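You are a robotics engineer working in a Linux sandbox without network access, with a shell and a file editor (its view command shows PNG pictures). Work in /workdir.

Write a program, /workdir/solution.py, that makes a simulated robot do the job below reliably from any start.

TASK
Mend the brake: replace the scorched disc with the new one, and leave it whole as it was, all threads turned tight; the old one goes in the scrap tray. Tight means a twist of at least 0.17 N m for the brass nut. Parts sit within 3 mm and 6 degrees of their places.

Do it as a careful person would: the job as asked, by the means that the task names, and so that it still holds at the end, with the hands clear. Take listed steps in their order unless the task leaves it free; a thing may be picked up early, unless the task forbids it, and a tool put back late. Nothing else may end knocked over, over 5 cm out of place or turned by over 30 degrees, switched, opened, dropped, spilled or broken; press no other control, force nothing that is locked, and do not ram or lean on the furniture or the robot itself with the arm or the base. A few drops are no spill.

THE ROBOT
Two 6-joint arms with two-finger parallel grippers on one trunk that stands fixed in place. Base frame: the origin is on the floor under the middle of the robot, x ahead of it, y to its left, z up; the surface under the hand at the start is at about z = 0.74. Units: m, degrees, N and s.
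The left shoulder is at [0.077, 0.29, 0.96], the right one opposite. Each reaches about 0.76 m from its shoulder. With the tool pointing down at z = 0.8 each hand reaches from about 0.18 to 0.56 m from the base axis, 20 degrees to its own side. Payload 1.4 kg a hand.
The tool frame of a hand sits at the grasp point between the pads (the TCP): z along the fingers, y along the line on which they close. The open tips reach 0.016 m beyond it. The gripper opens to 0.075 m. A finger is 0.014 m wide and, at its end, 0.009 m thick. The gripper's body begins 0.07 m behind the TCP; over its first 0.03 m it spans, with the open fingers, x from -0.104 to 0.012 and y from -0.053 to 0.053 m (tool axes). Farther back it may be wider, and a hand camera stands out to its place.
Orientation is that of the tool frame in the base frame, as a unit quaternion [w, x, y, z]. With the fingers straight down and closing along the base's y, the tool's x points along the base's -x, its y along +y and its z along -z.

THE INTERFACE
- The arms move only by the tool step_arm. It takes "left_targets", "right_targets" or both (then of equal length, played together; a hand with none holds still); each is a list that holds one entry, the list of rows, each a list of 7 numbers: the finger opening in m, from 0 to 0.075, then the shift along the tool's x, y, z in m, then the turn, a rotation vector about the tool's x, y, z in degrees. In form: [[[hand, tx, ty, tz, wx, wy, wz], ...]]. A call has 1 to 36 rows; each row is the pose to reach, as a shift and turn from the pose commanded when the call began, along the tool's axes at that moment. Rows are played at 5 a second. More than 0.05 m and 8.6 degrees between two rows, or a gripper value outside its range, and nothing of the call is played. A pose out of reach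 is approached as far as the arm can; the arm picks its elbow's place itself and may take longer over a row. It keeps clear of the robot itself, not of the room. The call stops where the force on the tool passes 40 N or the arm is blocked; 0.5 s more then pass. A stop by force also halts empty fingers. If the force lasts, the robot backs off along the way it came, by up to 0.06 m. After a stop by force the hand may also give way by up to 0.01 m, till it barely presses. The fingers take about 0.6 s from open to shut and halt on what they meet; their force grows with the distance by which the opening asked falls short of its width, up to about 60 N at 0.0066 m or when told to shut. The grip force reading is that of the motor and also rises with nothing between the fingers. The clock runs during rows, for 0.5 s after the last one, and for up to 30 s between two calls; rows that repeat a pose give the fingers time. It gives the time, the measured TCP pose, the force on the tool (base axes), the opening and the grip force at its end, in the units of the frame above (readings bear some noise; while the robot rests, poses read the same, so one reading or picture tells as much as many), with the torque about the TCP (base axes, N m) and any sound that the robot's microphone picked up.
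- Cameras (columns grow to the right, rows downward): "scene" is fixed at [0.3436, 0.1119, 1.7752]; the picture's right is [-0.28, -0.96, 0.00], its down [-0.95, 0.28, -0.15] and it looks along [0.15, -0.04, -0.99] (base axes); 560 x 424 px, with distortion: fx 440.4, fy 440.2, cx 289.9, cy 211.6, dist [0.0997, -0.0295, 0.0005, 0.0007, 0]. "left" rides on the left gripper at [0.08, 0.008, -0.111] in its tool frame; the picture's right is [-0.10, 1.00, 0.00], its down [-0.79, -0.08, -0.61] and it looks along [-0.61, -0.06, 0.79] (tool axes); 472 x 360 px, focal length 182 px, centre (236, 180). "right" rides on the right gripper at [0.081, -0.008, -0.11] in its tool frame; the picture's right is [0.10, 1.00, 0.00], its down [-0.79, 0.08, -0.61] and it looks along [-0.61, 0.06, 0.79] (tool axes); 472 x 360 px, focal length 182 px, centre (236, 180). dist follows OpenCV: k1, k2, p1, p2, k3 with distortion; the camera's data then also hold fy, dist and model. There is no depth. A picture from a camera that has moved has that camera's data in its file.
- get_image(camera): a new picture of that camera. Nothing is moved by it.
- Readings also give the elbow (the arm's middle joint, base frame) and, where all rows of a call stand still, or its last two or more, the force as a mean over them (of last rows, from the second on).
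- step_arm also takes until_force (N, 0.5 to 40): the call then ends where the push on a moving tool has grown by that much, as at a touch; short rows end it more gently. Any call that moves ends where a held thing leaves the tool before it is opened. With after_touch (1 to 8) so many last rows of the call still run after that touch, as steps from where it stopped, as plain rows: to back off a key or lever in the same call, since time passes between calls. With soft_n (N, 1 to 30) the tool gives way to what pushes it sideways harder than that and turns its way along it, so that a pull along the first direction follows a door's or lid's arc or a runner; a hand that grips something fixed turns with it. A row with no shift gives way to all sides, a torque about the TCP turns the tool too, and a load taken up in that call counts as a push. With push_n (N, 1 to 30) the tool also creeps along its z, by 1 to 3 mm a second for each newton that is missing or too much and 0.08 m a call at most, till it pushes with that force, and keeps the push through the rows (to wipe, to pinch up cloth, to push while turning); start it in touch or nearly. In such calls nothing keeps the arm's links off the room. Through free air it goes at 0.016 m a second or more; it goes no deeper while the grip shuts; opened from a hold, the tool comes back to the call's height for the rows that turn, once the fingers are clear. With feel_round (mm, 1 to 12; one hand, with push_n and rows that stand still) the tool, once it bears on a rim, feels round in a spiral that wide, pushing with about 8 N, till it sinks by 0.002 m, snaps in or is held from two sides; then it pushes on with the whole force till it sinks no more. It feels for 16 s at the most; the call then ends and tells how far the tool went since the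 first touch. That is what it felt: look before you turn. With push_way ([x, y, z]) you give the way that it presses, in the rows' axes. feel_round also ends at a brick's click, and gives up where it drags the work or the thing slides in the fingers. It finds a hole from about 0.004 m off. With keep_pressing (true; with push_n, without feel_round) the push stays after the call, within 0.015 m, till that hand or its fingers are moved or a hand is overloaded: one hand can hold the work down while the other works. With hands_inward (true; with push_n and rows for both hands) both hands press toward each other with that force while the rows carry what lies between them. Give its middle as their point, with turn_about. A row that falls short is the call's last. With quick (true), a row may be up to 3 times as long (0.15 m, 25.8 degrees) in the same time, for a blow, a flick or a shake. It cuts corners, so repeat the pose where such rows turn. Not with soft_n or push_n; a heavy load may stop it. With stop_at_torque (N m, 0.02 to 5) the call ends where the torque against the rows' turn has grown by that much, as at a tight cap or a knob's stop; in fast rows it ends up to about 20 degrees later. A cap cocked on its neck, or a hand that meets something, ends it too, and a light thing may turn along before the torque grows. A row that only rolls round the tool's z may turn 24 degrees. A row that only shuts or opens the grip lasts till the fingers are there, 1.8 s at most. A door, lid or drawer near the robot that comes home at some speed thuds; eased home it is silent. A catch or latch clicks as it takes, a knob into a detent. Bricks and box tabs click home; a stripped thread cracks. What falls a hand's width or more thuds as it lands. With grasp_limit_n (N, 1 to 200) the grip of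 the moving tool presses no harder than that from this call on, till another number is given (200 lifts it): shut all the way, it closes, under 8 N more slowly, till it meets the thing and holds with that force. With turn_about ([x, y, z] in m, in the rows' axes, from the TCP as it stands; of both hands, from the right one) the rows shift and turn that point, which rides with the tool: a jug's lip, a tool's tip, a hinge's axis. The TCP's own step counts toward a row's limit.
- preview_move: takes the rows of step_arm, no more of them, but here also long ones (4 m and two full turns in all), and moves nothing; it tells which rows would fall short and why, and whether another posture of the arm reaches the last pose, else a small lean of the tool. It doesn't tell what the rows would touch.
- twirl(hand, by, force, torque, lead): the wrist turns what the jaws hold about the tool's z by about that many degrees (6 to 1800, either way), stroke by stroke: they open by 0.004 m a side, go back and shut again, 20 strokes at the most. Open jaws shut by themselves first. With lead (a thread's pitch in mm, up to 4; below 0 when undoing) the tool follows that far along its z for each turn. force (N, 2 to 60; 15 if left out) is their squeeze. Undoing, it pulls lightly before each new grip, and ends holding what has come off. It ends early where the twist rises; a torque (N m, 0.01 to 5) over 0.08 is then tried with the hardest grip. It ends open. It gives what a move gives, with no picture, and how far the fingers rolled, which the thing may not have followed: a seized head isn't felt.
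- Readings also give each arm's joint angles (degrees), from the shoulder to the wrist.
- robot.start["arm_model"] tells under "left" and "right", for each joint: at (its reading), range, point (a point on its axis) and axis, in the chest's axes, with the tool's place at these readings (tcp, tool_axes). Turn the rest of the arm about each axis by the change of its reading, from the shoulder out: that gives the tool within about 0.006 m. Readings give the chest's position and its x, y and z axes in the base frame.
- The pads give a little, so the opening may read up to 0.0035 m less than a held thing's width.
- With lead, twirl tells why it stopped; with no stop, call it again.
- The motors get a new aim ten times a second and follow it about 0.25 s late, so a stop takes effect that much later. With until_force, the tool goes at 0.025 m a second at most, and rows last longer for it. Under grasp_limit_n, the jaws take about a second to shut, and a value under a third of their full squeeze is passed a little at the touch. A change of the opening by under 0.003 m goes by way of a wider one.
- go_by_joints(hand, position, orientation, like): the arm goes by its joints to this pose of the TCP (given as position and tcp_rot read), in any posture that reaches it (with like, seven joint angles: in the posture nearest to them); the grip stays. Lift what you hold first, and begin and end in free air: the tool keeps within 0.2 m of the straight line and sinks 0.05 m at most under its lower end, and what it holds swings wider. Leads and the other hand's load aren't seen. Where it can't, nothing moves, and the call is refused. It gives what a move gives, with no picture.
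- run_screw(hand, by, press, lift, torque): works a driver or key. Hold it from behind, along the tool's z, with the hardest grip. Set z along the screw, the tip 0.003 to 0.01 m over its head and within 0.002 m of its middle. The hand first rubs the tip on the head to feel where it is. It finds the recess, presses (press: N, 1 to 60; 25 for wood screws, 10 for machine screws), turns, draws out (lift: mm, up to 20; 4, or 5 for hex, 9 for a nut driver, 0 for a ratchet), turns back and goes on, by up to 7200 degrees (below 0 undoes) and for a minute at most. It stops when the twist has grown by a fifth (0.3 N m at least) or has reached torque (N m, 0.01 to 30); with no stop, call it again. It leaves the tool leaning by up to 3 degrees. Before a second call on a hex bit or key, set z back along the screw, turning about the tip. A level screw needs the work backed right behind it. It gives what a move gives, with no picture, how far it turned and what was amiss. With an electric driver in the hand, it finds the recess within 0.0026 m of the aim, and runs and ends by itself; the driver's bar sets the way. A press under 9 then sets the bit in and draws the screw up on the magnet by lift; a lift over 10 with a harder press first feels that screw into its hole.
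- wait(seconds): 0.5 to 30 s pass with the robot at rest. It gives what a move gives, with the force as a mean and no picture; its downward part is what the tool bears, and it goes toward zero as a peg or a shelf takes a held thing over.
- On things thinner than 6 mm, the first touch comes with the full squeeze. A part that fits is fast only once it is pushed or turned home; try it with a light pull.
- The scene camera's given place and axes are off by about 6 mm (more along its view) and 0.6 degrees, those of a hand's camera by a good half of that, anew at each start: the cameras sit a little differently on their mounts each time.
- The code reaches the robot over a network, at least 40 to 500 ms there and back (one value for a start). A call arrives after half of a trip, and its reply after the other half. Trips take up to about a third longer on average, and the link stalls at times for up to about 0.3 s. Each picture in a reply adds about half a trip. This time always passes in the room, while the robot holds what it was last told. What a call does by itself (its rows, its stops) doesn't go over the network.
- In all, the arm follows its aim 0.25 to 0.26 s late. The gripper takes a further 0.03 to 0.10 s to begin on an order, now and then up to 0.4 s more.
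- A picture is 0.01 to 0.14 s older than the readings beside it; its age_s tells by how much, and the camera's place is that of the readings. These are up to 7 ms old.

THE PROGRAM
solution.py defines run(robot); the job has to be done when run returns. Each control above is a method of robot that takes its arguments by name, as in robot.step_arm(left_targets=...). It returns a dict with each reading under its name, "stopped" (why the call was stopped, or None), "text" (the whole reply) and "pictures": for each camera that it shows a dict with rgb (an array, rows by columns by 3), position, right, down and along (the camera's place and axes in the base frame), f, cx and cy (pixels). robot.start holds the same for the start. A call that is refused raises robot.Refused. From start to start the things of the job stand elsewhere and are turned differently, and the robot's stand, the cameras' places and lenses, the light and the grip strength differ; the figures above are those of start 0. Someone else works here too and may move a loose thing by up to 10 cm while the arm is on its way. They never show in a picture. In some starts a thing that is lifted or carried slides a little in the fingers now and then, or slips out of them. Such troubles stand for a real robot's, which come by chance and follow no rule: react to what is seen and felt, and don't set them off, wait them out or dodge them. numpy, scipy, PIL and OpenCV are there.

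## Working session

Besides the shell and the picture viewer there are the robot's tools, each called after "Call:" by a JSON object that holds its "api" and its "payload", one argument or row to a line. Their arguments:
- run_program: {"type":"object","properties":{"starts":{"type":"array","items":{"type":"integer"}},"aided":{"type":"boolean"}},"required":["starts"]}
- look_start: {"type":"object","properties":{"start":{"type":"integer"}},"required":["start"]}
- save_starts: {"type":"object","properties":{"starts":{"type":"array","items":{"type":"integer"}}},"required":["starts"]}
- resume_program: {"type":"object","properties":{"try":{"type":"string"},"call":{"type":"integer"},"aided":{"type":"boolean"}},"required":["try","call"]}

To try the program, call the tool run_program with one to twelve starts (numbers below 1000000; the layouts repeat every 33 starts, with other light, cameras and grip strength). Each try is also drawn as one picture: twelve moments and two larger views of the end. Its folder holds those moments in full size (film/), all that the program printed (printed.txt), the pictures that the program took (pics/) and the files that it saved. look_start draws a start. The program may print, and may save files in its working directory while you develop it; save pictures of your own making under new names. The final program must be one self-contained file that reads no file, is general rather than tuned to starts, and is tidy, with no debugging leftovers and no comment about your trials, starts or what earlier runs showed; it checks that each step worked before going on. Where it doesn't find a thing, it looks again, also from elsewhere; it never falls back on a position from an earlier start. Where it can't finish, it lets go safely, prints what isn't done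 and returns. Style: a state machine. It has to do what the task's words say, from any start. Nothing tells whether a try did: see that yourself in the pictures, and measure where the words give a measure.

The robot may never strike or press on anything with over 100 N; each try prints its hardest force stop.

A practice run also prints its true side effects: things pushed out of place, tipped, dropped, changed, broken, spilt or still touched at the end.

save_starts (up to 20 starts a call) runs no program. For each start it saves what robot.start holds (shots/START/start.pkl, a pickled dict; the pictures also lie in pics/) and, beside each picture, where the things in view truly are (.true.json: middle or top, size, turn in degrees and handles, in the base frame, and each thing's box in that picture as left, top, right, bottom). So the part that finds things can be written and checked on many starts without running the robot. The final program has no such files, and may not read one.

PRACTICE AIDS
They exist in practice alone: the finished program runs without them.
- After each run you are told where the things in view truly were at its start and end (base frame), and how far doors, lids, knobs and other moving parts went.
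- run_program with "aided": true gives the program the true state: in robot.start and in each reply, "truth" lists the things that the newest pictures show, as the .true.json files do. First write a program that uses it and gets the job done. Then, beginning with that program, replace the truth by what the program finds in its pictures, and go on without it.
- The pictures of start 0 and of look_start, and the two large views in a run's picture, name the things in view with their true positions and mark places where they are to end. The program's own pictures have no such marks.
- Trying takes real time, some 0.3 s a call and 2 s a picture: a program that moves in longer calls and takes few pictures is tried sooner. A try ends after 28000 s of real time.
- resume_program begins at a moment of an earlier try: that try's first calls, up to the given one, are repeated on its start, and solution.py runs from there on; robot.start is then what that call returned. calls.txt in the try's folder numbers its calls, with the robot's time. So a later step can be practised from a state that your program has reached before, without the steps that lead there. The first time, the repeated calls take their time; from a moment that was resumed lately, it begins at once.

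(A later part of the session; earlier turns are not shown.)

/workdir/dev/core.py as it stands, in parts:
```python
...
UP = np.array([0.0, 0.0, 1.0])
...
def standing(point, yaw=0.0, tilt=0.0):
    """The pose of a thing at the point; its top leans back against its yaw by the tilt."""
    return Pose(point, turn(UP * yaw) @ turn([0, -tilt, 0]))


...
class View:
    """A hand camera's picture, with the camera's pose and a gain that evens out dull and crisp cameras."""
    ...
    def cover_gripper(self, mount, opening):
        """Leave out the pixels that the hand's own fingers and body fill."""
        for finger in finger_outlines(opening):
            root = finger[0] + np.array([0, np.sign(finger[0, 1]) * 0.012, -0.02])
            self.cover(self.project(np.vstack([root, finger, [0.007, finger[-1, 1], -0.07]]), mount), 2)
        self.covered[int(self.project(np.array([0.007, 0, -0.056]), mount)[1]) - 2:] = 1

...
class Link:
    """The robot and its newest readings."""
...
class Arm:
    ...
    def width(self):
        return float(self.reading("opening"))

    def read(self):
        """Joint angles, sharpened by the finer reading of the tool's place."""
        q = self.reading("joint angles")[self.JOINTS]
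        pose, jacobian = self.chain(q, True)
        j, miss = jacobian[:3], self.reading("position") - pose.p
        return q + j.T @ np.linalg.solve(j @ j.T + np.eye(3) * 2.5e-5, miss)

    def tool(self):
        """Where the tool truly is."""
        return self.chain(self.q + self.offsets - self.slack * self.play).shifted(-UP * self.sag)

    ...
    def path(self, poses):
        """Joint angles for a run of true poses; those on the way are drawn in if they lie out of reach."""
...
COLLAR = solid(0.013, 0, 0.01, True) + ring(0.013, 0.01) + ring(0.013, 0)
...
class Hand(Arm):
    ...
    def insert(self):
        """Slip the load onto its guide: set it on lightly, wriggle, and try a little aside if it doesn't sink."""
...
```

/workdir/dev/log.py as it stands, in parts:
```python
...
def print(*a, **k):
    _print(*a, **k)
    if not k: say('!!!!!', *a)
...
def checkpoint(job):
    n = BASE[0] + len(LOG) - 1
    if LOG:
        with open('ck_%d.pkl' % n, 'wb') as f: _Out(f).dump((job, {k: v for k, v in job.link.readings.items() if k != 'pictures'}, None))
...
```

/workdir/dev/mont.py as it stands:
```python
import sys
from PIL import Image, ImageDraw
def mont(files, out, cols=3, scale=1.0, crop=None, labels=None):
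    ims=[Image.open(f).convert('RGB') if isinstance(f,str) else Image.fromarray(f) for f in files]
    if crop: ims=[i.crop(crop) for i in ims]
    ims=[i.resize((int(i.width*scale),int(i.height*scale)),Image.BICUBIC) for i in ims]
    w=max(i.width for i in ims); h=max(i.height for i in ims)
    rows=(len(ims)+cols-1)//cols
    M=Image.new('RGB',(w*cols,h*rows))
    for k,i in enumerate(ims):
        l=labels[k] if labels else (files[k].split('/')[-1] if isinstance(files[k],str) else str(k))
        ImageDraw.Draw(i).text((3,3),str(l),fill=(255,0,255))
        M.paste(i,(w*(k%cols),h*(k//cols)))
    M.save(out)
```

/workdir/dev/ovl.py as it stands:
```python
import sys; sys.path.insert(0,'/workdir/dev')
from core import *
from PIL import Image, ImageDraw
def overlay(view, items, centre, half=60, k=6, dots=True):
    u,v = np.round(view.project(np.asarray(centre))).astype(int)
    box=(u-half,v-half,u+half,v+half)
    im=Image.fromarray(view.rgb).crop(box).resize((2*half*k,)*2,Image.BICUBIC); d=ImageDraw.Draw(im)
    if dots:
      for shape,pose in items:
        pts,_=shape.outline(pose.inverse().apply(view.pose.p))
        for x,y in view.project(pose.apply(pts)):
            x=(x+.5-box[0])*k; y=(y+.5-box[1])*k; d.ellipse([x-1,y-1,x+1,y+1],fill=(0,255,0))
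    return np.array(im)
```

Call:
{"api": "run_program", "payload": {
  "starts": [14,7,6,23,16],
  "aided": true
}}

```text
start 14: the program ran to its end; ended at 1539 s after 671 calls; force stops 0; side effects: none; picture: runs/013_start14/film.png
truly, at the start (base frame, m): new disc middle [0.423, 0.061, 0.744], turned -16.0 degrees; end plate middle [0.405, 0.16, 0.788], turned -90.0 degrees; brass nut middle [0.444, 0.16, 0.798], turned -90.0 degrees; brass nut middle [0.386, 0.194, 0.798], turned -90.0 degrees; brass nut middle [0.386, 0.126, 0.798], turned -90.0 degrees; scrap tray top [0.401, -0.108, 0.744], turned -148.0 degrees; scrap tray middle [0.401, -0.108, 0.754], turned -148.0 degrees; brake body middle [0.405, 0.16, 0.767], turned -90.0 degrees; steel cycloid disc middle [0.334, -0.399, 0.744], turned -55.0 degrees; output flange middle [0.435, -0.38, 0.769], turned -80.0 degrees
truly, at the end (base frame, m): end plate middle [0.404, 0.16, 0.788], turned -92.0 degrees; brass nut middle [0.444, 0.158, 0.798], turned -79.0 degrees; brass nut middle [0.387, 0.194, 0.798], turned -108.0 degrees; brass nut middle [0.384, 0.127, 0.799], turned -148.0 degrees; scorched disc middle [0.404, -0.101, 0.748], turned -80.0 degrees; scrap tray top [0.401, -0.108, 0.744], turned -148.0 degrees; steel cycloid disc middle [0.334, -0.399, 0.744], turned -55.0 degrees; bronze cycloid disc middle [0.335, -0.499, 0.744], turned -75.0 degrees; brake body middle [0.405, 0.16, 0.767], turned -92.0 degrees; output flange middle [0.435, -0.38, 0.769], turned -80.0 degrees; eccentric cam middle [0.425, -0.45, 0.744], turned 20.0 degrees; eccentric cam middle [0.425, -0.51, 0.744], turned -50.0 degrees; reducer base middle [0.395, -0.65, 0.761], turned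 -90.0 degrees; reducer cover middle [0.54, -0.47, 0.75], turned -86.0 degrees; ball bearing middle [0.525, -0.61, 0.745], turned 180.0 degrees; scrap tray middle [0.401, -0.108, 0.754], turned -148.0 degrees
take_off: the table is not bare where the end plate was to go
put_away: the table is not bare where the end plate was to go
fit: the collar is not on its seat
start: a nut does not take the thread
The brake is mended.

start 7: the program ran to its end; ended at 1058 s after 330 calls; force stops 0; side effects: none; picture: runs/013_start7/film.png
truly, at the start (base frame, m): new disc middle [0.431, -0.027, 0.744], turned 50.0 degrees; end plate middle [0.505, 0.11, 0.788], turned -90.0 degrees; brass nut middle [0.544, 0.11, 0.798], turned -90.0 degrees; brass nut middle [0.485, 0.144, 0.798], turned -90.0 degrees; brass nut middle [0.485, 0.076, 0.798], turned -90.0 degrees; scrap tray top [0.528, -0.162, 0.744], turned 162.0 degrees; brake body middle [0.505, 0.11, 0.767], turned -90.0 degrees; scrap tray middle [0.528, -0.162, 0.754], turned 162.0 degrees
truly, at the end (base frame, m): new disc middle [0.431, -0.027, 0.744], turned 50.0 degrees; end plate middle [0.499, 0.112, 0.802], turned -88.0 degrees; brass nut middle [0.433, 0.2, 0.753], turned -25.0 degrees; brass nut middle [0.51, 0.283, 0.753], turned -133.0 degrees; brass nut middle [0.473, 0.24, 0.753], turned -142.0 degrees; scrap tray top [0.528, -0.162, 0.744], turned 162.0 degrees; steel cycloid disc middle [0.434, -0.449, 0.744], turned -55.0 degrees; bronze cycloid disc middle [0.435, -0.549, 0.744], turned -75.0 degrees; output flange middle [0.535, -0.43, 0.769], turned -80.0 degrees; eccentric cam middle [0.525, -0.5, 0.744], turned 20.0 degrees; brake body middle [0.505,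 0.11, 0.767], turned -88.0 degrees; eccentric cam middle [0.525, -0.56, 0.744], turned -50.0 degrees; reducer base middle [0.495, -0.7, 0.761], turned -90.0 degrees
unscrew: the fingers do not come round the nut
take_off: the left arm was stopped: stopped in row 6 (left hand): the held thing left the tool; the commanded pose is now the measured one
search: the end plate is not in sight
take_off: the brake is not where it was
search: the brake is not in sight
search: the brake is not in sight
search: the brake is not in sight
search: the brake is not in sight
search: the brake is not in sight
search: the brake is not in sight
search: the brake is not in sight
Not done: search: brake; take off: collar; scrap: scorched disc; fit: new disc; fit: end plate; start: nut; run down: nut; start: nut; run down: nut; start: nut; run down: nut; tighten: nut; tighten: nut; tighten: nut; inspect: brake

start 6: the program ran to its end; ended at 1929 s after 923 calls; force stops 0; side effects: none; picture: runs/013_start6/film.png
truly, at the start (base frame, m): new disc middle [0.618, -0.083, 0.744], turned 139.0 degrees; end plate middle [0.505, 0.11, 0.788], turned -90.0 degrees; brass nut middle [0.544, 0.11, 0.798], turned -90.0 degrees; brass nut middle [0.486, 0.144, 0.798], turned -90.0 degrees; brass nut middle [0.486, 0.076, 0.798], turned -90.0 degrees; scrap tray top [0.444, -0.05, 0.744], turned 25.0 degrees; scrap tray middle [0.444, -0.05, 0.754], turned 25.0 degrees; brake body middle [0.505, 0.11, 0.767], turned -90.0 degrees; steel cycloid disc middle [0.434, -0.449, 0.744], turned -55.0 degrees; output flange middle [0.535, -0.43, 0.769], turned -80.0 degrees
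truly, at the end (base frame, m): end plate middle [0.504, 0.114, 0.788], turned -75.0 degrees; brass nut middle [0.537, 0.222, 0.753], turned -67.0 degrees; brass nut middle [0.425, 0.212, 0.753], turned -160.0 degrees; brass nut middle [0.472, 0.242, 0.753], turned -135.0 degrees; scorched disc middle [0.445, -0.045, 0.748], turned -73.0 degrees; scrap tray top [0.444, -0.05, 0.744], turned 25.0 degrees; steel cycloid disc middle [0.434, -0.449, 0.744], turned -55.0 degrees; bronze cycloid disc middle [0.435, -0.549, 0.744], turned -75.0 degrees; output flange middle [0.535, -0.43, 0.769], turned -80.0 degrees; brake body middle [0.505, 0.114, 0.767], turned -75.0 degrees; eccentric cam middle [0.525, -0.5, 0.744], turned 20.0 degrees; eccentric cam middle [0.525, -0.56, 0.744], turned -50.0 degrees
truly, parts that move: door lever turns from 0 (shut) to 40 (open) degrees: -0 at the start, -0 to -0 on the way, -0 at the end
start: a nut does not take the thread
start: a nut does not take the thread
start: the left arm does not reach [0.543 0.131 0.83 ]
recover: the left arm does not reach [0.541 0.131 0.86 ]
recover: the left arm does not reach [0.541 0.131 0.86 ]
recover: the left arm does not reach [0.541 0.131 0.86 ]
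start: a nut does not take the thread
start: a nut does not take the thread
start: a nut does not take the thread
put_away: the nut is not where it was
start: a nut does not take the thread
Not done: start: nut; run down: nut; start: nut; run down: nut; start: nut; run down: nut; tighten: nut; tighten: nut; tighten: nut; inspect: brake

start 23: the program ran to its end; ended at 2559 s after 903 calls; force stops 0; side effects: none; picture: runs/013_start23/film.png
truly, at the start (base frame, m): new disc middle [0.475, -0.017, 0.744], turned -156.0 degrees; end plate middle [0.555, 0.11, 0.788], turned -90.0 degrees; brass nut middle [0.594, 0.11, 0.798], turned -90.0 degrees; brass nut middle [0.536, 0.144, 0.798], turned -90.0 degrees; brass nut middle [0.536, 0.076, 0.798], turned -90.0 degrees; scrap tray top [0.582, -0.203, 0.744], turned -82.0 degrees; brake body middle [0.555, 0.11, 0.767], turned -90.0 degrees; scrap tray middle [0.582, -0.203, 0.754], turned -82.0 degrees; steel cycloid disc middle [0.484, -0.449, 0.744], turned -55.0 degrees
truly, at the end (base frame, m): new disc middle [0.552, 0.118, 0.774], turned 171.0 degrees; end plate middle [0.552, 0.118, 0.788], turned -68.0 degrees; brass nut middle [0.588, 0.133, 0.799], turned 159.0 degrees; brass nut middle [0.521, 0.143, 0.798], turned -92.0 degrees; brass nut middle [0.546, 0.08, 0.798], turned -49.0 degrees; scorched disc middle [0.582, -0.205, 0.748], turned -95.0 degrees; scrap tray top [0.582, -0.203, 0.744], turned -82.0 degrees; steel cycloid disc middle [0.484, -0.449, 0.744], turned -55.0 degrees; bronze cycloid disc middle [0.485, -0.549, 0.744], turned -75.0 degrees; brake body middle [0.552, 0.118, 0.767], turned -68.0 degrees; output flange middle [0.585, -0.43, 0.769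], turned -80.0 degrees; eccentric cam middle [0.575, -0.5, 0.744], turned 20.0 degrees; eccentric cam middle [0.575, -0.56, 0.744], turned -50.0 degrees
truly, parts that move: door lever turns from 0 (shut) to 40 (open) degrees: -0 at the start, -0 to -0 on the way, -0 at the end; door turns from 0 (shut) to 100 (open) degrees: 0 at the start, 0 to 0 on the way, 0 at the end
run_down: the left arm was stopped: out of reach
start: the nut does not keep its place
start: the nut does not keep its place
tighten: a nut did not come tight
tighten: a nut did not come tight
tighten: a nut did not come tight
tighten: the fingers do not come round the nut
tighten: the fingers do not come round the nut
tighten: the fingers do not come round the nut
tighten: the fingers do not come round the nut
tighten: the fingers do not come round the nut
tighten: the fingers do not come round the nut
Not done: tighten: nut; inspect: brake

start 16: the program ran to its end; ended at 1770 s after 737 calls; force stops 0; side effects: none; picture: runs/013_start16/film.png
truly, at the start (base frame, m): new disc middle [0.64, 0.056, 0.744], turned -151.0 degrees; end plate middle [0.555, 0.16, 0.788], turned -90.0 degrees; brass nut middle [0.594, 0.16, 0.798], turned -90.0 degrees; brass nut middle [0.535, 0.194, 0.798], turned -90.0 degrees; brass nut middle [0.535, 0.126, 0.798], turned -90.0 degrees; scrap tray top [0.541, -0.152, 0.744], turned -72.0 degrees; brake body middle [0.555, 0.16, 0.767], turned -90.0 degrees; scrap tray middle [0.541, -0.152, 0.754], turned -72.0 degrees
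truly, at the end (base frame, m): end plate middle [0.554, 0.166, 0.788], turned -67.0 degrees; brass nut middle [0.551, 0.277, 0.752], turned -9.0 degrees; brass nut middle [0.467, 0.269, 0.753], turned 45.0 degrees; brass nut middle [0.522, 0.294, 0.753], turned -133.0 degrees; scorched disc middle [0.537, -0.153, 0.748], turned -97.0 degrees; scrap tray top [0.541, -0.152, 0.744], turned -72.0 degrees; bronze cycloid disc middle [0.485, -0.499, 0.744], turned -75.0 degrees; brake body middle [0.555, 0.165, 0.767], turned -67.0 degrees; output flange middle [0.585, -0.38, 0.769], turned -80.0 degrees; eccentric cam middle [0.575, -0.45, 0.744], turned 20.0 degrees; eccentric cam middle [0.575, -0.51, 0.744], turned -50.0 degrees
truly, parts that move: door lever turns from 0 (shut) to 40 (open) degrees: -0 at the start, -0 to -0 on the way, -0 at the end
take_off: the table is not bare where the end plate was to go
fit: the new disc cannot be taken where it is
start: a nut does not take the thread
start: a nut does not take the thread
start: the left arm does not reach [0.592 0.194 0.827]
run_down: the fingers did not close on the nut
run_down: the fingers did not close on the nut
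run_down: the fingers did not close on the nut
run_down: the fingers did not close on the nut
run_down: the fingers did not close on the nut
run_down: the fingers did not close on the nut
run_down: the fingers did not close on the nut
Not done: run down: nut; start: nut; run down: nut; start: nut; run down: nut; tighten: nut; tighten: nut; tighten: nut; inspect: brake
```

```bash
cd /workdir; for n in 14 7 6 23 16; do echo "--- $n"; grep "=====\|!!!!!" runs/013_start$n/dev.txt | sed 's/===== //; s/ real / @/' | cut -c1-70 | tr '\n' ';' | cut -c1-1500; echo; done; grep -h ">>" runs/013_start*/dev.txt | cut -d'>' -f3- | sed 's/[0-9.]\+/N/g' | sort | uniq -c | sort -rn | head -30 | cut -c1-260
```

```text
--- 14
-1 calibrate brake @0;17 map brake @71;25 unscrew nut @95;79 unscrew nut @332;138 unscrew nut @514;195 take_off end plate @730;211 !!!!! take_off: the table is not bare where the end plate was to g;212 put_away end plate @773;218 !!!!! put_away: the table is not bare where the end plate was to g;219 put_away end plate @792;232 take_off collar @819;251 scrap scorched disc @852;271 fit new disc @887;296 fit collar @931;320 !!!!! fit: the collar is not on its seat;321 fit end plate @979;346 start nut @1039;389 run_down nut @1136;435 start nut @1333;493 !!!!! start: a nut does not take the thread;494 put_away nut @1517;502 start nut @1530;526 run_down nut @1579;571 start nut @1788;593 run_down nut @1838;639 tighten nut @2054;648 tighten nut @2085;659 tighten nut @2111;668 inspect brake @2142;670 finish brake @2146;671 !!!!! The brake is mended.;

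--- 7
-1 calibrate brake @0;17 map brake @75;25 unscrew nut @106;79 unscrew nut @422;135 unscrew nut @658;198 !!!!! unscrew: the fingers do not come round the nut;199 unscrew nut @943;239 take_off end plate @1078;248 !!!!! take_off: the left arm was stopped: stopped in row 6 (left h;250 search end plate @1098;258 !!!!! search: the end plate is not in sight;259 search end plate @1121;263 take_off collar @1132;265 !!!!! take_off: the brake is not where it was;266 search brake @1139;274 !!!!! search: the brake is not in sight;275 search brake @1174;283 !!!!! search: the brake is not in sight;284 search brake @1203;292 !!!!! search: the brake is not in sight;293 search brake @1242;301 !!!!! search: the brake is not in sight;302 search brake @1269;310 !!!!! search: the brake is not in sight;311 search brake @1294;319 !!!!! search: the brake is not in sight;320 search brake @1331;328 !!!!! search: the brake is not in sight;329 finish brake @1362;330 !!!!! Not done: search: brake; take off: collar; scrap: scorched d;

--- 6
-1 calibrate brake @1;17 map brake @61;25 unscrew nut @86;84 unscrew nut @316;145 unscrew nut @509;223 take_off end plate @848;242 take_off collar @887;265 scrap scorched disc @925;283 fit new disc @959;357 fit collar @1101;388 fit end plate @1152;439 start nut @1261;501 !!!!! start: a nut does not take the thread;502 put_away nut @1431;512 start nut @1449;570 !!!!! start: a nut does not take the thread;571 put_away nut @1595;579 start nut @1611;619 !!!!! start: the left arm does not reach [0.543 0.131 0.83 ];619 !!!!! recover: the left arm does not reach [0.541 0.131 0.86 ];619 !!!!! recover: the left arm does not reach [0.541 0.131 0.86 ];619 !!!!! recover: the left arm does not reach [0.541 0.131 0.86 ];619 put_away nut @1689;627 start nut @1702;690 !!!!!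 start: a nut does not take the thread;691 put_away nut @1841;699 start nut @1854;765 !!!!! start: a nut does not take the thread;766 put_away nut @2011;774 start nut @2024;836 !!!!! start: a nut does not take the thread;837 put_away nut @2168;846 !!!!! put_away: the nut is not where it was;847 search nut @2185;849 start nut @2188;913 !!!!! start: a nut does not take the thread;914 put_away nut @2331;922 finish brake @2344;923 !!!!! Not done: start: nut; run down: nut; start: nut; run down: n;

--- 23
-1 calibrate brake @0;17 map brake @77;25 unscrew nut @105;102 unscrew nut @493;167 unscrew nut @792;263 take_off end plate @1197;283 take_off collar @1245;303 scrap scorched disc @1281;326 scrap scorched disc @1326;361 fit new disc @1416;391 fit collar @1481;420 fit end plate @1535;447 start nut @1596;483 run_down nut @1682;566 !!!!! run_down: the left arm was stopped: out of reach;567 start nut @2108;577 !!!!! start: the nut does not keep its place;578 start nut @2132;588 !!!!! start: the nut does not keep its place;589 start nut @2155;628 run_down nut @2271;680 start nut @2623;707 run_down nut @2707;796 tighten nut @3254;807 !!!!! tighten: a nut did not come tight;808 tighten nut @3304;818 tighten nut @3334;830 !!!!! tighten: a nut did not come tight;831 tighten nut @3379;843 tighten nut @3416;853 !!!!! tighten: a nut did not come tight;854 tighten nut @3455;861 !!!!! tighten: the fingers do not come round the nut;862 tighten nut @3491;869 !!!!! tighten: the fingers do not come round the nut;870 tighten nut @3528;877 !!!!! tighten: the fingers do not come round the nut;878 tighten nut @3568;885 !!!!! tighten: the fingers do not come round the nut;886 tighten nut @3609;893 !!!!! tighten: the fingers do not come round the nut;894 tighten nut @3652;901 !!!!! tighten: the fingers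 do not come round the nut;902 finish brake @3689;903 !!!!! Not done: tighten: nut; inspect: brake;

--- 16
-1 calibrate brake @0;17 map brake @70;25 unscrew nut @94;82 unscrew nut @415;153 unscrew nut @696;245 take_off end plate @1068;265 !!!!! take_off: the table is not bare where the end plate was to g;266 put_away end plate @1109;274 take_off collar @1125;295 scrap scorched disc @1161;320 scrap scorched disc @1211;356 fit new disc @1281;359 !!!!! fit: the new disc cannot be taken where it is;360 fit new disc @1290;411 fit collar @1392;442 fit end plate @1463;469 start nut @1518;532 !!!!! start: a nut does not take the thread;533 put_away nut @1678;541 start nut @1690;604 !!!!! start: a nut does not take the thread;605 put_away nut @1850;613 start nut @1866;636 !!!!! start: the left arm does not reach [0.592 0.194 0.827];637 put_away nut @1915;646 start nut @1934;684 run_down nut @2023;687 !!!!! run_down: the fingers did not close on the nut;689 run_down nut @2035;694 !!!!! run_down: the fingers did not close on the nut;696 run_down nut @2050;702 !!!!! run_down: the fingers did not close on the nut;704 run_down nut @2064;710 !!!!! run_down: the fingers did not close on the nut;712 run_down nut @2078;716 !!!!! run_down: the fingers did not close on the nut;718 run_down nut @2087;726 !!!!! run_down: the fingers did not close on the nut;728 run_down nut @2103;734 !!!!! run_down: the fingers did not close on the nut;736 finish brake @2118;737 !!!!! Not done: run down: nut; start: nut; run down: nut; start: n;

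     16  step_arm stopped in row N (left hand): the torque grew by the amount asked; the commanded pose is now the measured one
      4  step_arm heard: pop
      2  step_arm left hand out of reach, approached as far as the arm can: row N (row N: the arm can't take that pose from this posture; short by N m and N degrees)
      1  step_arm stopped in row N (left hand): the held thing left the tool; the commanded pose is now the measured one
```

View /workdir/runs/013_start14/film.png

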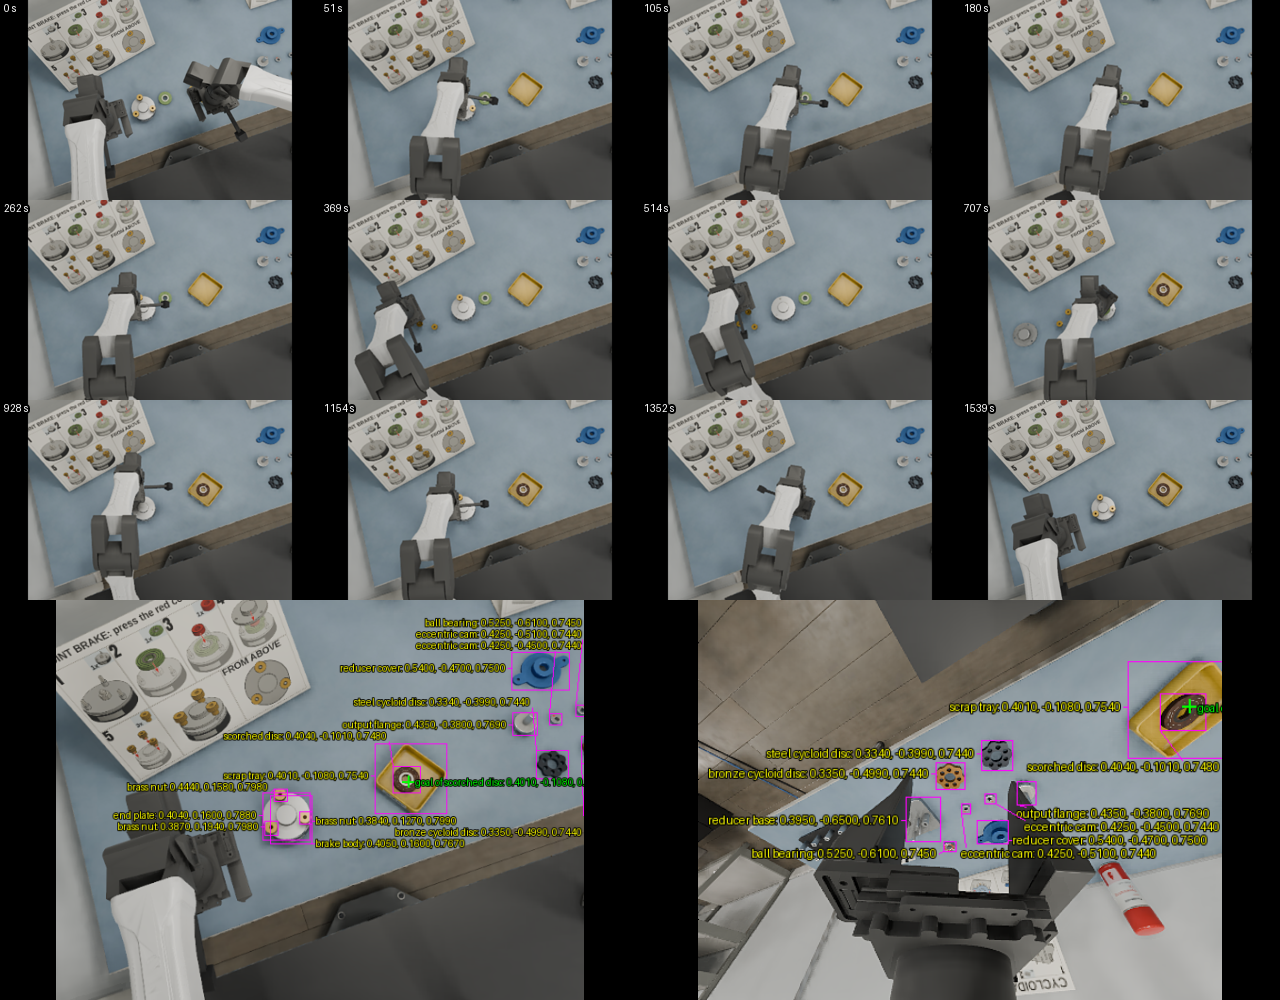

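```bash
cd /workdir && cat > dev/seg.sh <<'EOF'
#!/bin/sh
# seg.sh run from to
awk -v a=$2 -v b=$3 '$1>=a && $1<=b' /workdir/runs/$1/dev.txt | sed 's/  */ /g; s/\[ /[/g; s/ \]/]/g; s/ t [0-9.]* l / /; s/held-gripped/hg/' | cut -c1-${4:-190}
EOF
chmod +x dev/seg.sh; dev/seg.sh 013_start14 271 346
```

```text
271 truth N 441 299 753 y-132 | O 404 -101 748 y-80
271 see scorched disc ok q [0.67] 402.7 -103.8 750.1 y-4.9 t0.2
271 ===== fit new disc real 887
272 take<fetch [413.1 64.4 789.2] y14 [-0.4 2.6 0. 0.1 0.3 -0.1] F [-0.3, -0.1, 2.0] Mz -0.1 op 0.0716 0.1 
273 truth P 414 487 749 y-1
273 see new disc ok q [0.81] 421.8 61.8 741.2 y14.2 t0.1
274 take<fetch [417.3 58.7 774.7] y14 [1.8 -1.5 2.4 -0.5 -0.6 -0.] F [-4.3, 3.7, 1.4] Mz -0.05 op 0.0716 0.0 
275 see new disc ok q [0.79] 421.7 61.6 741.8 y13.9 t0.1
276 take<fetch [416. 59. 762.1] y14 [0.6 -1.1 1.2 -0.2 -0.2 -0.] F [0.4, 1.6, 2.2] Mz -0.08 op 0.0716 0.0 
277 trim<take [414.9 60.5 761.3] y14 [-0.4 0.4 0.4 0.2 -0.1 0.1] F [-0.6, 0.9, 2.7] Mz -0.06 op 0.0716 0.0 
278 see new disc ok q [0.76] 420.8 61.8 741.4 y13.7 t0.1
279 grip<grip_checked<take [413.9 61.1 760.4] y15 F [-1.9, 0.1, 1.7] Mz -0.03 op 0.0541 39.3 
280 take<fetch [412.4 63.3 769.2] y15 [-1.5 2.2 -4.2 0.5 0.6 0.] F [-0.8, 0.1, -3.8] Mz -0.03 op 0.0541 39.9 
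281 withdraw<take [411.7 65.1 842.1] y15 [-0.7 1.8 -2.6 0.3 0.5 0.1] F [-0.6, 1.4, -3.0] Mz -0.02 op 0.0541 39.9 
282 truth D 418 66 825 y-16 t2
282 load new disc q [0.75] 418.7 67.3 822.9 y13.9 t1.9 hg [0.8 0.1 -0. -0.2 0.6 0.1]
283 approach_seat<insert [396.8 167.9 816.4] y-59 [-1.9 0.3 -1.9 0.5 0.2 0.3] F [0.7, -0.7, 1.7] Mz 0.07 op 0.0541 39.2 rise 27.1
284 truth D 403 161 802 y-89
284 load new disc q [0.73] 400.6 161.5 797.4 y-59.4 t0.4 hg [0.1 -0.6 0. 0.4 0.3 -0.1]
284 see brake ok q [0.53] 402.6 161.5 740.7 y0.3 t0.0
285 trim<approach_seat [399.4 167.2 819.2] y-59 [0.7 -0.9 0.5 -0.1 -0. 0.2] F [-0.5, -0.8, -2.4] Mz 0.06 op 0.0541 39.4 rise 29.6
286 aim_at_seat<insert [398. 168.8 799.7] y-59 [-0.7 0.8 -1.9 0.1 0.3 0.3] F [-0.5, -0.5, 2.3] Mz 0.04 op 0.0541 39.8 rise 10.0
287 truth D 404 162 785 y-89 | B 405 160 767 y-90
287 load new disc q [0.71] 402.0 162.3 780.6 y-59.5 t0.1 hg [0.3 -0.7 -0.1 0.3 0.1 -0.2]
287 see brake ok q [0.46] 402.6 161.7 740.5 y0.4 t0.2
288 trim<aim_at_seat [400.9 168.2 803.2] y-59 [2.3 0.1 1.5 -0.1 -0.1 0.1] F [-0.7, 0.2, -2.1] Mz 0.08 op 0.0541 39.4 rise 13.6
289 trim<aim_at_seat [397.9 168.7 801.5] y-59 [-0.7 0.5 -0.1 0. 0.3 0.1] F [4.6, -1.6, -1.3] Mz -0.04 op 0.0541 39.2 rise 11.9
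290 trim<aim_at_seat [397.6 168.7 801.4] y-59 [-1. 0.5 -0.2 0. 0.2 -0.] F [4.2, -0.8, -3.0] Mz -0.01 op 0.0541 39.3 rise 11.8
291 insert<fit [399.4 167.6 794.9] y-59 [0.8 -0.6 0.3 -0.1 -0.4 -0.1] F [0.4, 0.6, 1.2] Mz 0.04 op 0.0541 39.5 rise 5.3
292 press_home<fit [398.7 167.5 788.5] y-59 [-0.7 -0.1 -1.1 0.1 -0.1 -0.2] F [0.9, -0.6, 6.2] Mz 0.04 op 0.0541 39.1 rise -1.1
293 ease<press_home [398.9 167.4 788.9] y-59 [0.2 -0.1 0.5 -0.1 -0. -0.] F [-0.1, -0.9, 3.5] Mz 0.04 op 0.0541 39.4 rise -0.6
294 grip<let_go<fit [400.7 168.1 789.3] y-59 F [0.8, 0.1, 3.1] Mz 0.04 op 0.0682 0.1 rise -0.3
295 fit<attempt [402.6 167.7 821.9] y-59 [1.9 -0.5 2.6 -0.1 -0.4 -0.1] F [-0.4, 0.3, -3.2] Mz 0.03 op 0.0686 0.1 
296 truth D 405 160 774 y-90 | N 374 292 753 y-131 | T 401 -108 754 y-148
296 see brake ok q [0.6] 403.4 161.6 741.0 y0.3 t0.2
296 sits new disc q 0.74 rise -0.2 tilt 0.1 count 0.0
296 ===== fit collar real 931
297 take<fetch [338.8 354.3 785.1] y11 [-3.1 0.2 -3.3 -0.4 0.5 0.] F [0.2, 0.1, 2.2] Mz -0.04 op 0.046 0.1 
298 see collar ok q [0.71] 348.3 355.4 737.4 y71.0 t0.1
299 take<fetch [341.4 352.4 768.5] y11 [-0.5 -1.8 -0.8 -0.2 0. -0.1] F [-0.2, 0.7, 2.8] Mz -0.04 op 0.046 0.1 
300 see collar ok q [0.69] 348.1 354.9 737.5 y71.0 t0.1
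301 take<fetch [341.5 353. 758.9] y11 [-0.2 -0.7 1.4 -0.1 -0.1 -0.2] F [-1.9, 0.0, 7.6] Mz 0.04 op 0.0459 0.0 
302 see collar ok q [0.72] 348.8 355.2 737.5 y71.0 t0.1
303 grip<grip_checked<take [341.5 356.6 758.6] y11 F [-1.1, 0.3, 6.4] Mz -0.04 op 0.0243 50.5 
304 take<fetch [345.4 357.4 774.7] y11 [3.8 0.7 2.1 0.1 -0.9 0.1] F [-0.2, 1.0, -2.6] Mz 0.0 op 0.0243 50.3 
305 withdraw<take [346.9 357.3 846.9] y11 [1.5 -0.1 1. 0.1 -0.5 0.] F [-0.8, -0.2, -3.0] Mz 0.03 op 0.0243 50.0 
306 truth C 352 355 835 y-20 t1
306 load collar q [0.79] 356.9 359.0 826.5 y71.1 t1.2 hg [2.7 0. 0.4 0. 0.3 -0.]
307 approach_seat<insert [399.1 169.3 830.4] y-60 [0.5 -0.7 -0.3 0.1 0.2 -0.] F [0.1, -0.1, 2.3] Mz 0.04 op 0.0243 49.9 rise 29.6
308 truth C 403 166 819 y-91 t1
308 load collar q [0.8] 403.6 160.9 809.7 y0.3 t0.4 hg [0.9 -2.5 0.4 0.3 0.1 -0.]
308 see brake ok q [0.6] 402.7 161.4 740.2 y0.3 t0.1
309 aim_at_seat<insert [398. 169.6 812.7] y-60 [-0.1 -0.2 -0.1 0. -0. -0.1] F [1.1, -0.6, 1.6] Mz 0.04 op 0.0243 49.9 rise 12.9
310 truth C 402 166 801 y-91 t2
310 load collar q [0.75] 402.6 161.6 792.1 y0.3 t0.1 hg [0.8 -2.2 0.4 0.2 0.1 -0.]
310 see brake ok q [0.59] 402.7 161.4 740.4 y0.2 t0.1
311 insert<fit [398.6 169.7 805.8] y-60 [0.5 0.2 -0.2 -0. -0.1 0.1] F [-0.3, -0.5, 1.6] Mz 0.0 op 0.0243 50.3 rise 5.8
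312 press_home<fit [398.1 170.1 803.9] y-60 [-0.5 0.4 3.9 0.1 0.1 0.] F [-1.0, 0.1, 14.5] Mz 0.01 op 0.0243 50.2 rise 3.9
313 press_home<fit [397.9 169.5 803.3] y-60 [-0.6 -0.2 3.3 -0.1 0.1 -0.] F [-1.6, 0.5, 16.3] Mz 0.0 op 0.0243 50.5 rise 3.3
314 press_home<fit [398. 170.3 802.5] y-60 [-0.5 0.6 2.5 0. 0. 0.1] F [-1.5, 0.5, 20.7] Mz -0.02 op 0.0243 50.0 rise 2.5
315 press_home<fit [395.5 170.9 799.9] y-60 [-3. 1.1 -0.1 0.2 0.5 0.] F [-1.5, 1.4, 22.8] Mz 0.04 op 0.0243 50.3 rise -0.1
316 press_home<fit [394.1 171.7 796.3] y-60 [-4.4 1.9 -3.7 0.5 1.3 0.1] F [-3.1, 2.3, 25.4] Mz -0.06 op 0.0243 50.0 rise -3.9
317 ease<press_home [399.7 169. 803.2] y-60 [5.5 -2.7 6.9 -0.8 -1.4 -0.1] F [0.1, 1.5, 8.3] Mz 0.01 op 0.0243 50.2 rise 3.2
318 grip<let_go<fit [393.2 170.6 797.3] y-60 F [0.4, -0.3, 2.6] Mz 0.01 op 0.0382 0.1 rise -2.8
319 fit<attempt [394.7 170.5 828.8] y-60 [1.5 -0.1 1.5 -0.2 -0.2 0.1] F [-0.1, -0.3, -2.7] Mz 0.04 op 0.0383 0.2 
320 truth C 401 164 790 y-83 t32 | N 406 344 753 y-128
320 see brake ok q [0.5] 403.3 161.5 740.8 y0.3 t0.1
320 sits collar q 0.46 rise 2.4 tilt 1.5 count 0.0
320 !!!!! fit: the collar is not on its seat
321 withdraw<recover [396.4 170.1 845.7] y-60 [1.6 -0.5 1.1 -0.1 -0.3 -0.1] F [0.2, 0.9, -1.4] Mz 0.02 op 0.0383 0.2 
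321 ===== fit end plate real 979
322 take<fetch [400.4 486.8 795.1] y29 [-4.3 -1.5 -3.3 -0.3 0.6 -0.] F [0.5, 0.2, 2.4] Mz -0.08 op 0.0601 0.1 
323 truth N 441 299 753 y-132
323 see end plate ok q [0.67] 409.2 492.4 742.4 y89.1 t1.1
324 take<fetch [402.5 488. 779.2] y29 [-1. -1.2 -0.7 -0.2 -0.1 0.2] F [-0.1, 0.5, 1.5] Mz -0.04 op 0.0601 0.1 
325 see end plate ok q [0.66] 409.3 492.3 742.3 y89.1 t1.1
326 take<fetch [403. 488.3 767.7] y29 [-0.6 -0.9 -0.1 -0.2 -0.1 0.1] F [0.2, 0.2, 2.0] Mz -0.03 op 0.0601 0.0 
327 see end plate ok q [0.63] 409.6 491.8 742.3 y89.0 t1.0
328 grip<grip_checked<take [403. 488.2 767.6] y29 F [-0.6, -0.4, 4.2] Mz 0.04 op 0.0411 49.8 
329 take<fetch [398.9 485.5 779.8] y29 [-4.1 -2.7 -5.8 -0.6 1.2 -0.1] F [0.3, -0.7, -3.8] Mz 0.02 op 0.0411 49.9 
330 withdraw<take [398.4 484.4 847.1] y29 [-0.5 -1.1 -3.4 -0.3 0.6 0.1] F [1.2, 0.0, -3.6] Mz 0.01 op 0.0411 50.6 
331 truth P 408 484 827 y-1 t2
331 load end plate q [0.51] 404.3 487.9 821.4 y88.9 t2.4 hg [0. 0.4 -0.2 0.9 0.7 -0.1]
332 approach_seat<insert [394.4 168.9 835.4] y-59 [-5.1 0.4 -3.9 0.7 0.9 0.] F [1.0, -0.1, 0.5] Mz 0.07 op 0.0411 49.9 rise 30.0
333 truth P 400 160 818 y-90 t1
333 load end plate q [0.61] 397.8 162.4 809.7 y0.4 t1.2 hg [0.4 -0. -0.2 0.7 -0.9 -0.1]
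333 see brake ok q [0.51] 403.1 161.9 740.5 y0.3 t0.1
334 trim<approach_seat [397.6 171.9 836.9] y-59 [-1.8 3. -2.1 0.2 0.5 0.5] F [-0.2, -0.6, -3.8] Mz 0.06 op 0.0411 50.1 rise 31.8
335 trim<approach_seat [397.1 170.2 836.9] y-59 [-2.3 1.3 -2.1 0.2 0.5 0.1] F [0.5, 0.3, -3.9] Mz 0.03 op 0.0411 49.8 rise 31.8
336 aim_at_seat<insert [397.1 169.8 820.1] y-59 [-2.2 0.8 -1.9 0.3 0.6 0.] F [0.3, 0.6, 0.6] Mz 0.04 op 0.0411 49.5 rise 15.0
337 truth P 403 162 803 y-90
337 load end plate q [0.58] 400.5 163.1 794.5 y0.3 t0.7 hg [0.4 0. -0.2 0.7 -1. -0.1]
337 see brake ok q [0.45] 402.7 161.5 740.7 y0.4 t0.0
338 trim<aim_at_seat [398.3 169.4 820.6] y-59 [-0.7 1.1 -1.6 0.1 0.2 0.] F [4.6, -0.6, -1.8] Mz -0.01 op 0.0411 50.1 rise 15.4
339 trim<aim_at_seat [398. 169.1 821.1] y-59 [-1. 0.9 -1. 0.1 0.3 -0.] F [-0.2, 0.5, -3.5] Mz -0.02 op 0.0411 49.9 rise 15.9
340 trim<aim_at_seat [398.4 168.8 821.3] y-59 [-0.6 0.5 -0.9 0.1 0.2 -0.1] F [0.3, 0.3, -3.0] Mz -0.01 op 0.0411 49.8 rise 16.1
341 insert<fit [398.5 168.7 813.9] y-59 [-0.5 0.4 -1.3 -0. -0.1 -0.1] F [0.7, 0.5, 1.4] Mz 0.01 op 0.0411 49.4 rise 8.7
342 press_home<fit [397.9 168.5 805.2] y-59 [-0.7 -0.1 -0. 0. 0. -0.1] F [0.3, 2.4, 7.1] Mz -0.11 op 0.0411 50.2 rise -0.0
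343 ease<press_home [398.2 168.5 805.5] y-59 [0.3 -0. 0.3 -0. -0.1 0.] F [-1.1, 0.4, 4.8] Mz -0.05 op 0.0411 49.5 rise 0.3
344 grip<let_go<fit [398.8 169.4 805.9] y-59 F [1.2, -0.7, 0.5] Mz -0.02 op 0.0523 0.0 rise 0.8
345 fit<attempt [400.7 168.1 837.4] y-59 [1.9 -1.3 1.5 -0.2 -0.5 -0.1] F [-0.5, -0.3, -2.0] Mz -0.02 op 0.0523 0.0 
346 truth P 405 160 788 y-90
346 see brake ok q [0.44] 403.3 161.3 740.9 y0.2 t0.2
346 sits end plate q 0.46 rise 0.7 tilt 0.5 count 0.0
346 ===== start nut real 1039
```

```bash
cd /workdir && export OMP_NUM_THREADS=1 && cat > dev/replay.py <<'EOF'
"""Views of a logged run with the calibration of its last checkpoint."""
import sys, pickle, glob; sys.path.insert(0,'/workdir/dev')
import core
from core import *
from ovl import overlay
from mont import mont
np.set_printoptions(precision=4, suppress=True, linewidth=200)
class _In(pickle.Unpickler):
    def persistent_load(self, pid): return None if pid == 'Link()' else getattr(core, pid)
def ck(run, n=None):
    ns = sorted(int(f.split('ck_')[1][:-4]) for f in glob.glob(f'/workdir/runs/{run}/ck_*.pkl'))
    k = max(x for x in ns if n is None or x <= n)
    return _In(open(f'/workdir/runs/{run}/ck_{k}.pkl','rb')).load()[0]
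_L = {}
def log(run):
    if run not in _L:
        if len(_L) > 2: _L.pop(next(iter(_L)))
        _L[run] = pickle.load(open(f'/workdir/runs/{run}/log.pkl','rb'))
    return _L[run]
def view(run, i):
    L = log(run); name, kw, o = L[i]; assert name == 'get_image', name
    side = kw['camera']; A = getattr(ck(run), side)
    class R: start = L[0][2]
    A.link = Link(R); A.link.readings = next(L[j][2] for j in range(i, -1, -1) if 'left_position' in L[j][2])
    A.q = A.read(); A.slack = np.zeros(6)
    v = View(o['pictures'][side], A.tool() @ A.mount, A.gain); v.cover_gripper(A.mount, A.width())
    v.rgb, v.truth, v.tool, v.i, v.arm = o['pictures'][side]['rgb'], o.get('truth'), A.tool(), i, A
    return v
def shots(run, a=0, b=10**9): return [i for i, e in enumerate(log(run)) if e[0] == 'get_image' and a <= i <= b]
def true(v, name): return [t for t in v.truth if t['name'] == name and 'centre' in t]
EOF
cat > dev/t_c.py <<'EOF'
from replay import *
ims=[]
r='013_start14'
for i in shots(r,233,251)+shots(r,298,320):
    v=view(r,i); t=true(v,'retaining collar')
    if not t: continue
    t=t[0]; print(i,t)
    c=np.array(t['centre'])+[-.002,.0015,-.005]
    ims.append(overlay(v,[(COLLAR,standing(c))],c+UP*.005,half=30,k=6,dots=False))
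mont(ims,'/workdir/pics/a.png',cols=5)
EOF
cd dev && python3 t_c.py | cut -c1-200
```

```text
234 {'name': 'retaining collar', 'centre': [0.405, 0.16, 0.784], 'size': [0.026, 0.026, 0.01], 'yaw': -90.0, 'tilt': 0, 'foot_top_z': [0.779, 0.789]}
236 {'name': 'retaining collar', 'centre': [0.405, 0.16, 0.784], 'size': [0.026, 0.026, 0.01], 'yaw': -90.0, 'tilt': 0, 'foot_top_z': [0.779, 0.789]}
239 {'name': 'retaining collar', 'centre': [0.405, 0.16, 0.784], 'size': [0.026, 0.026, 0.01], 'yaw': -90.0, 'tilt': 0, 'foot_top_z': [0.779, 0.789]}
243 {'name': 'retaining collar', 'centre': [0.41, 0.159, 0.832], 'size': [0.026, 0.026, 0.01], 'yaw': -90.0, 'tilt': 2, 'foot_top_z': [0.827, 0.838]}
245 {'name': 'retaining collar', 'centre': [0.345, 0.35, 0.785], 'size': [0.026, 0.026, 0.01], 'yaw': -19.0, 'tilt': 2, 'foot_top_z': [0.779, 0.79]}
251 {'name': 'retaining collar', 'centre': [0.349, 0.35, 0.745], 'size': [0.026, 0.026, 0.01], 'yaw': -19.0, 'tilt': 0, 'foot_top_z': [0.74, 0.75]}
298 {'name': 'retaining collar', 'centre': [0.349, 0.35, 0.745], 'size': [0.026, 0.026, 0.01], 'yaw': -19.0, 'tilt': 0, 'foot_top_z': [0.74, 0.75]}
300 {'name': 'retaining collar', 'centre': [0.349, 0.35, 0.745], 'size': [0.026, 0.026, 0.01], 'yaw': -19.0, 'tilt': 0, 'foot_top_z': [0.74, 0.75]}
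302 {'name': 'retaining collar', 'centre': [0.349, 0.35, 0.745], 'size': [0.026, 0.026, 0.01], 'yaw': -19.0, 'tilt': 0, 'foot_top_z': [0.74, 0.75]}
306 {'name': 'retaining collar', 'centre': [0.352, 0.355, 0.835], 'size': [0.026, 0.026, 0.01], 'yaw': -20.0, 'tilt': 1, 'foot_top_z': [0.829, 0.84]}
308 {'name': 'retaining collar', 'centre': [0.403, 0.166, 0.819], 'size': [0.026, 0.026, 0.01], 'yaw': -91.0, 'tilt': 1, 'foot_top_z': [0.813, 0.824]}
310 {'name': 'retaining collar', 'centre': [0.402, 0.166, 0.801], 'size': [0.026, 0.026, 0.01], 'yaw': -91.0, 'tilt': 2, 'foot_top_z': [0.795, 0.807]}
320 {'name': 'retaining collar', 'centre': [0.401, 0.164, 0.79], 'size': [0.026, 0.026, 0.01], 'yaw': -83.0, 'tilt': 32, 'foot_top_z': [0.776, 0.804]}
```

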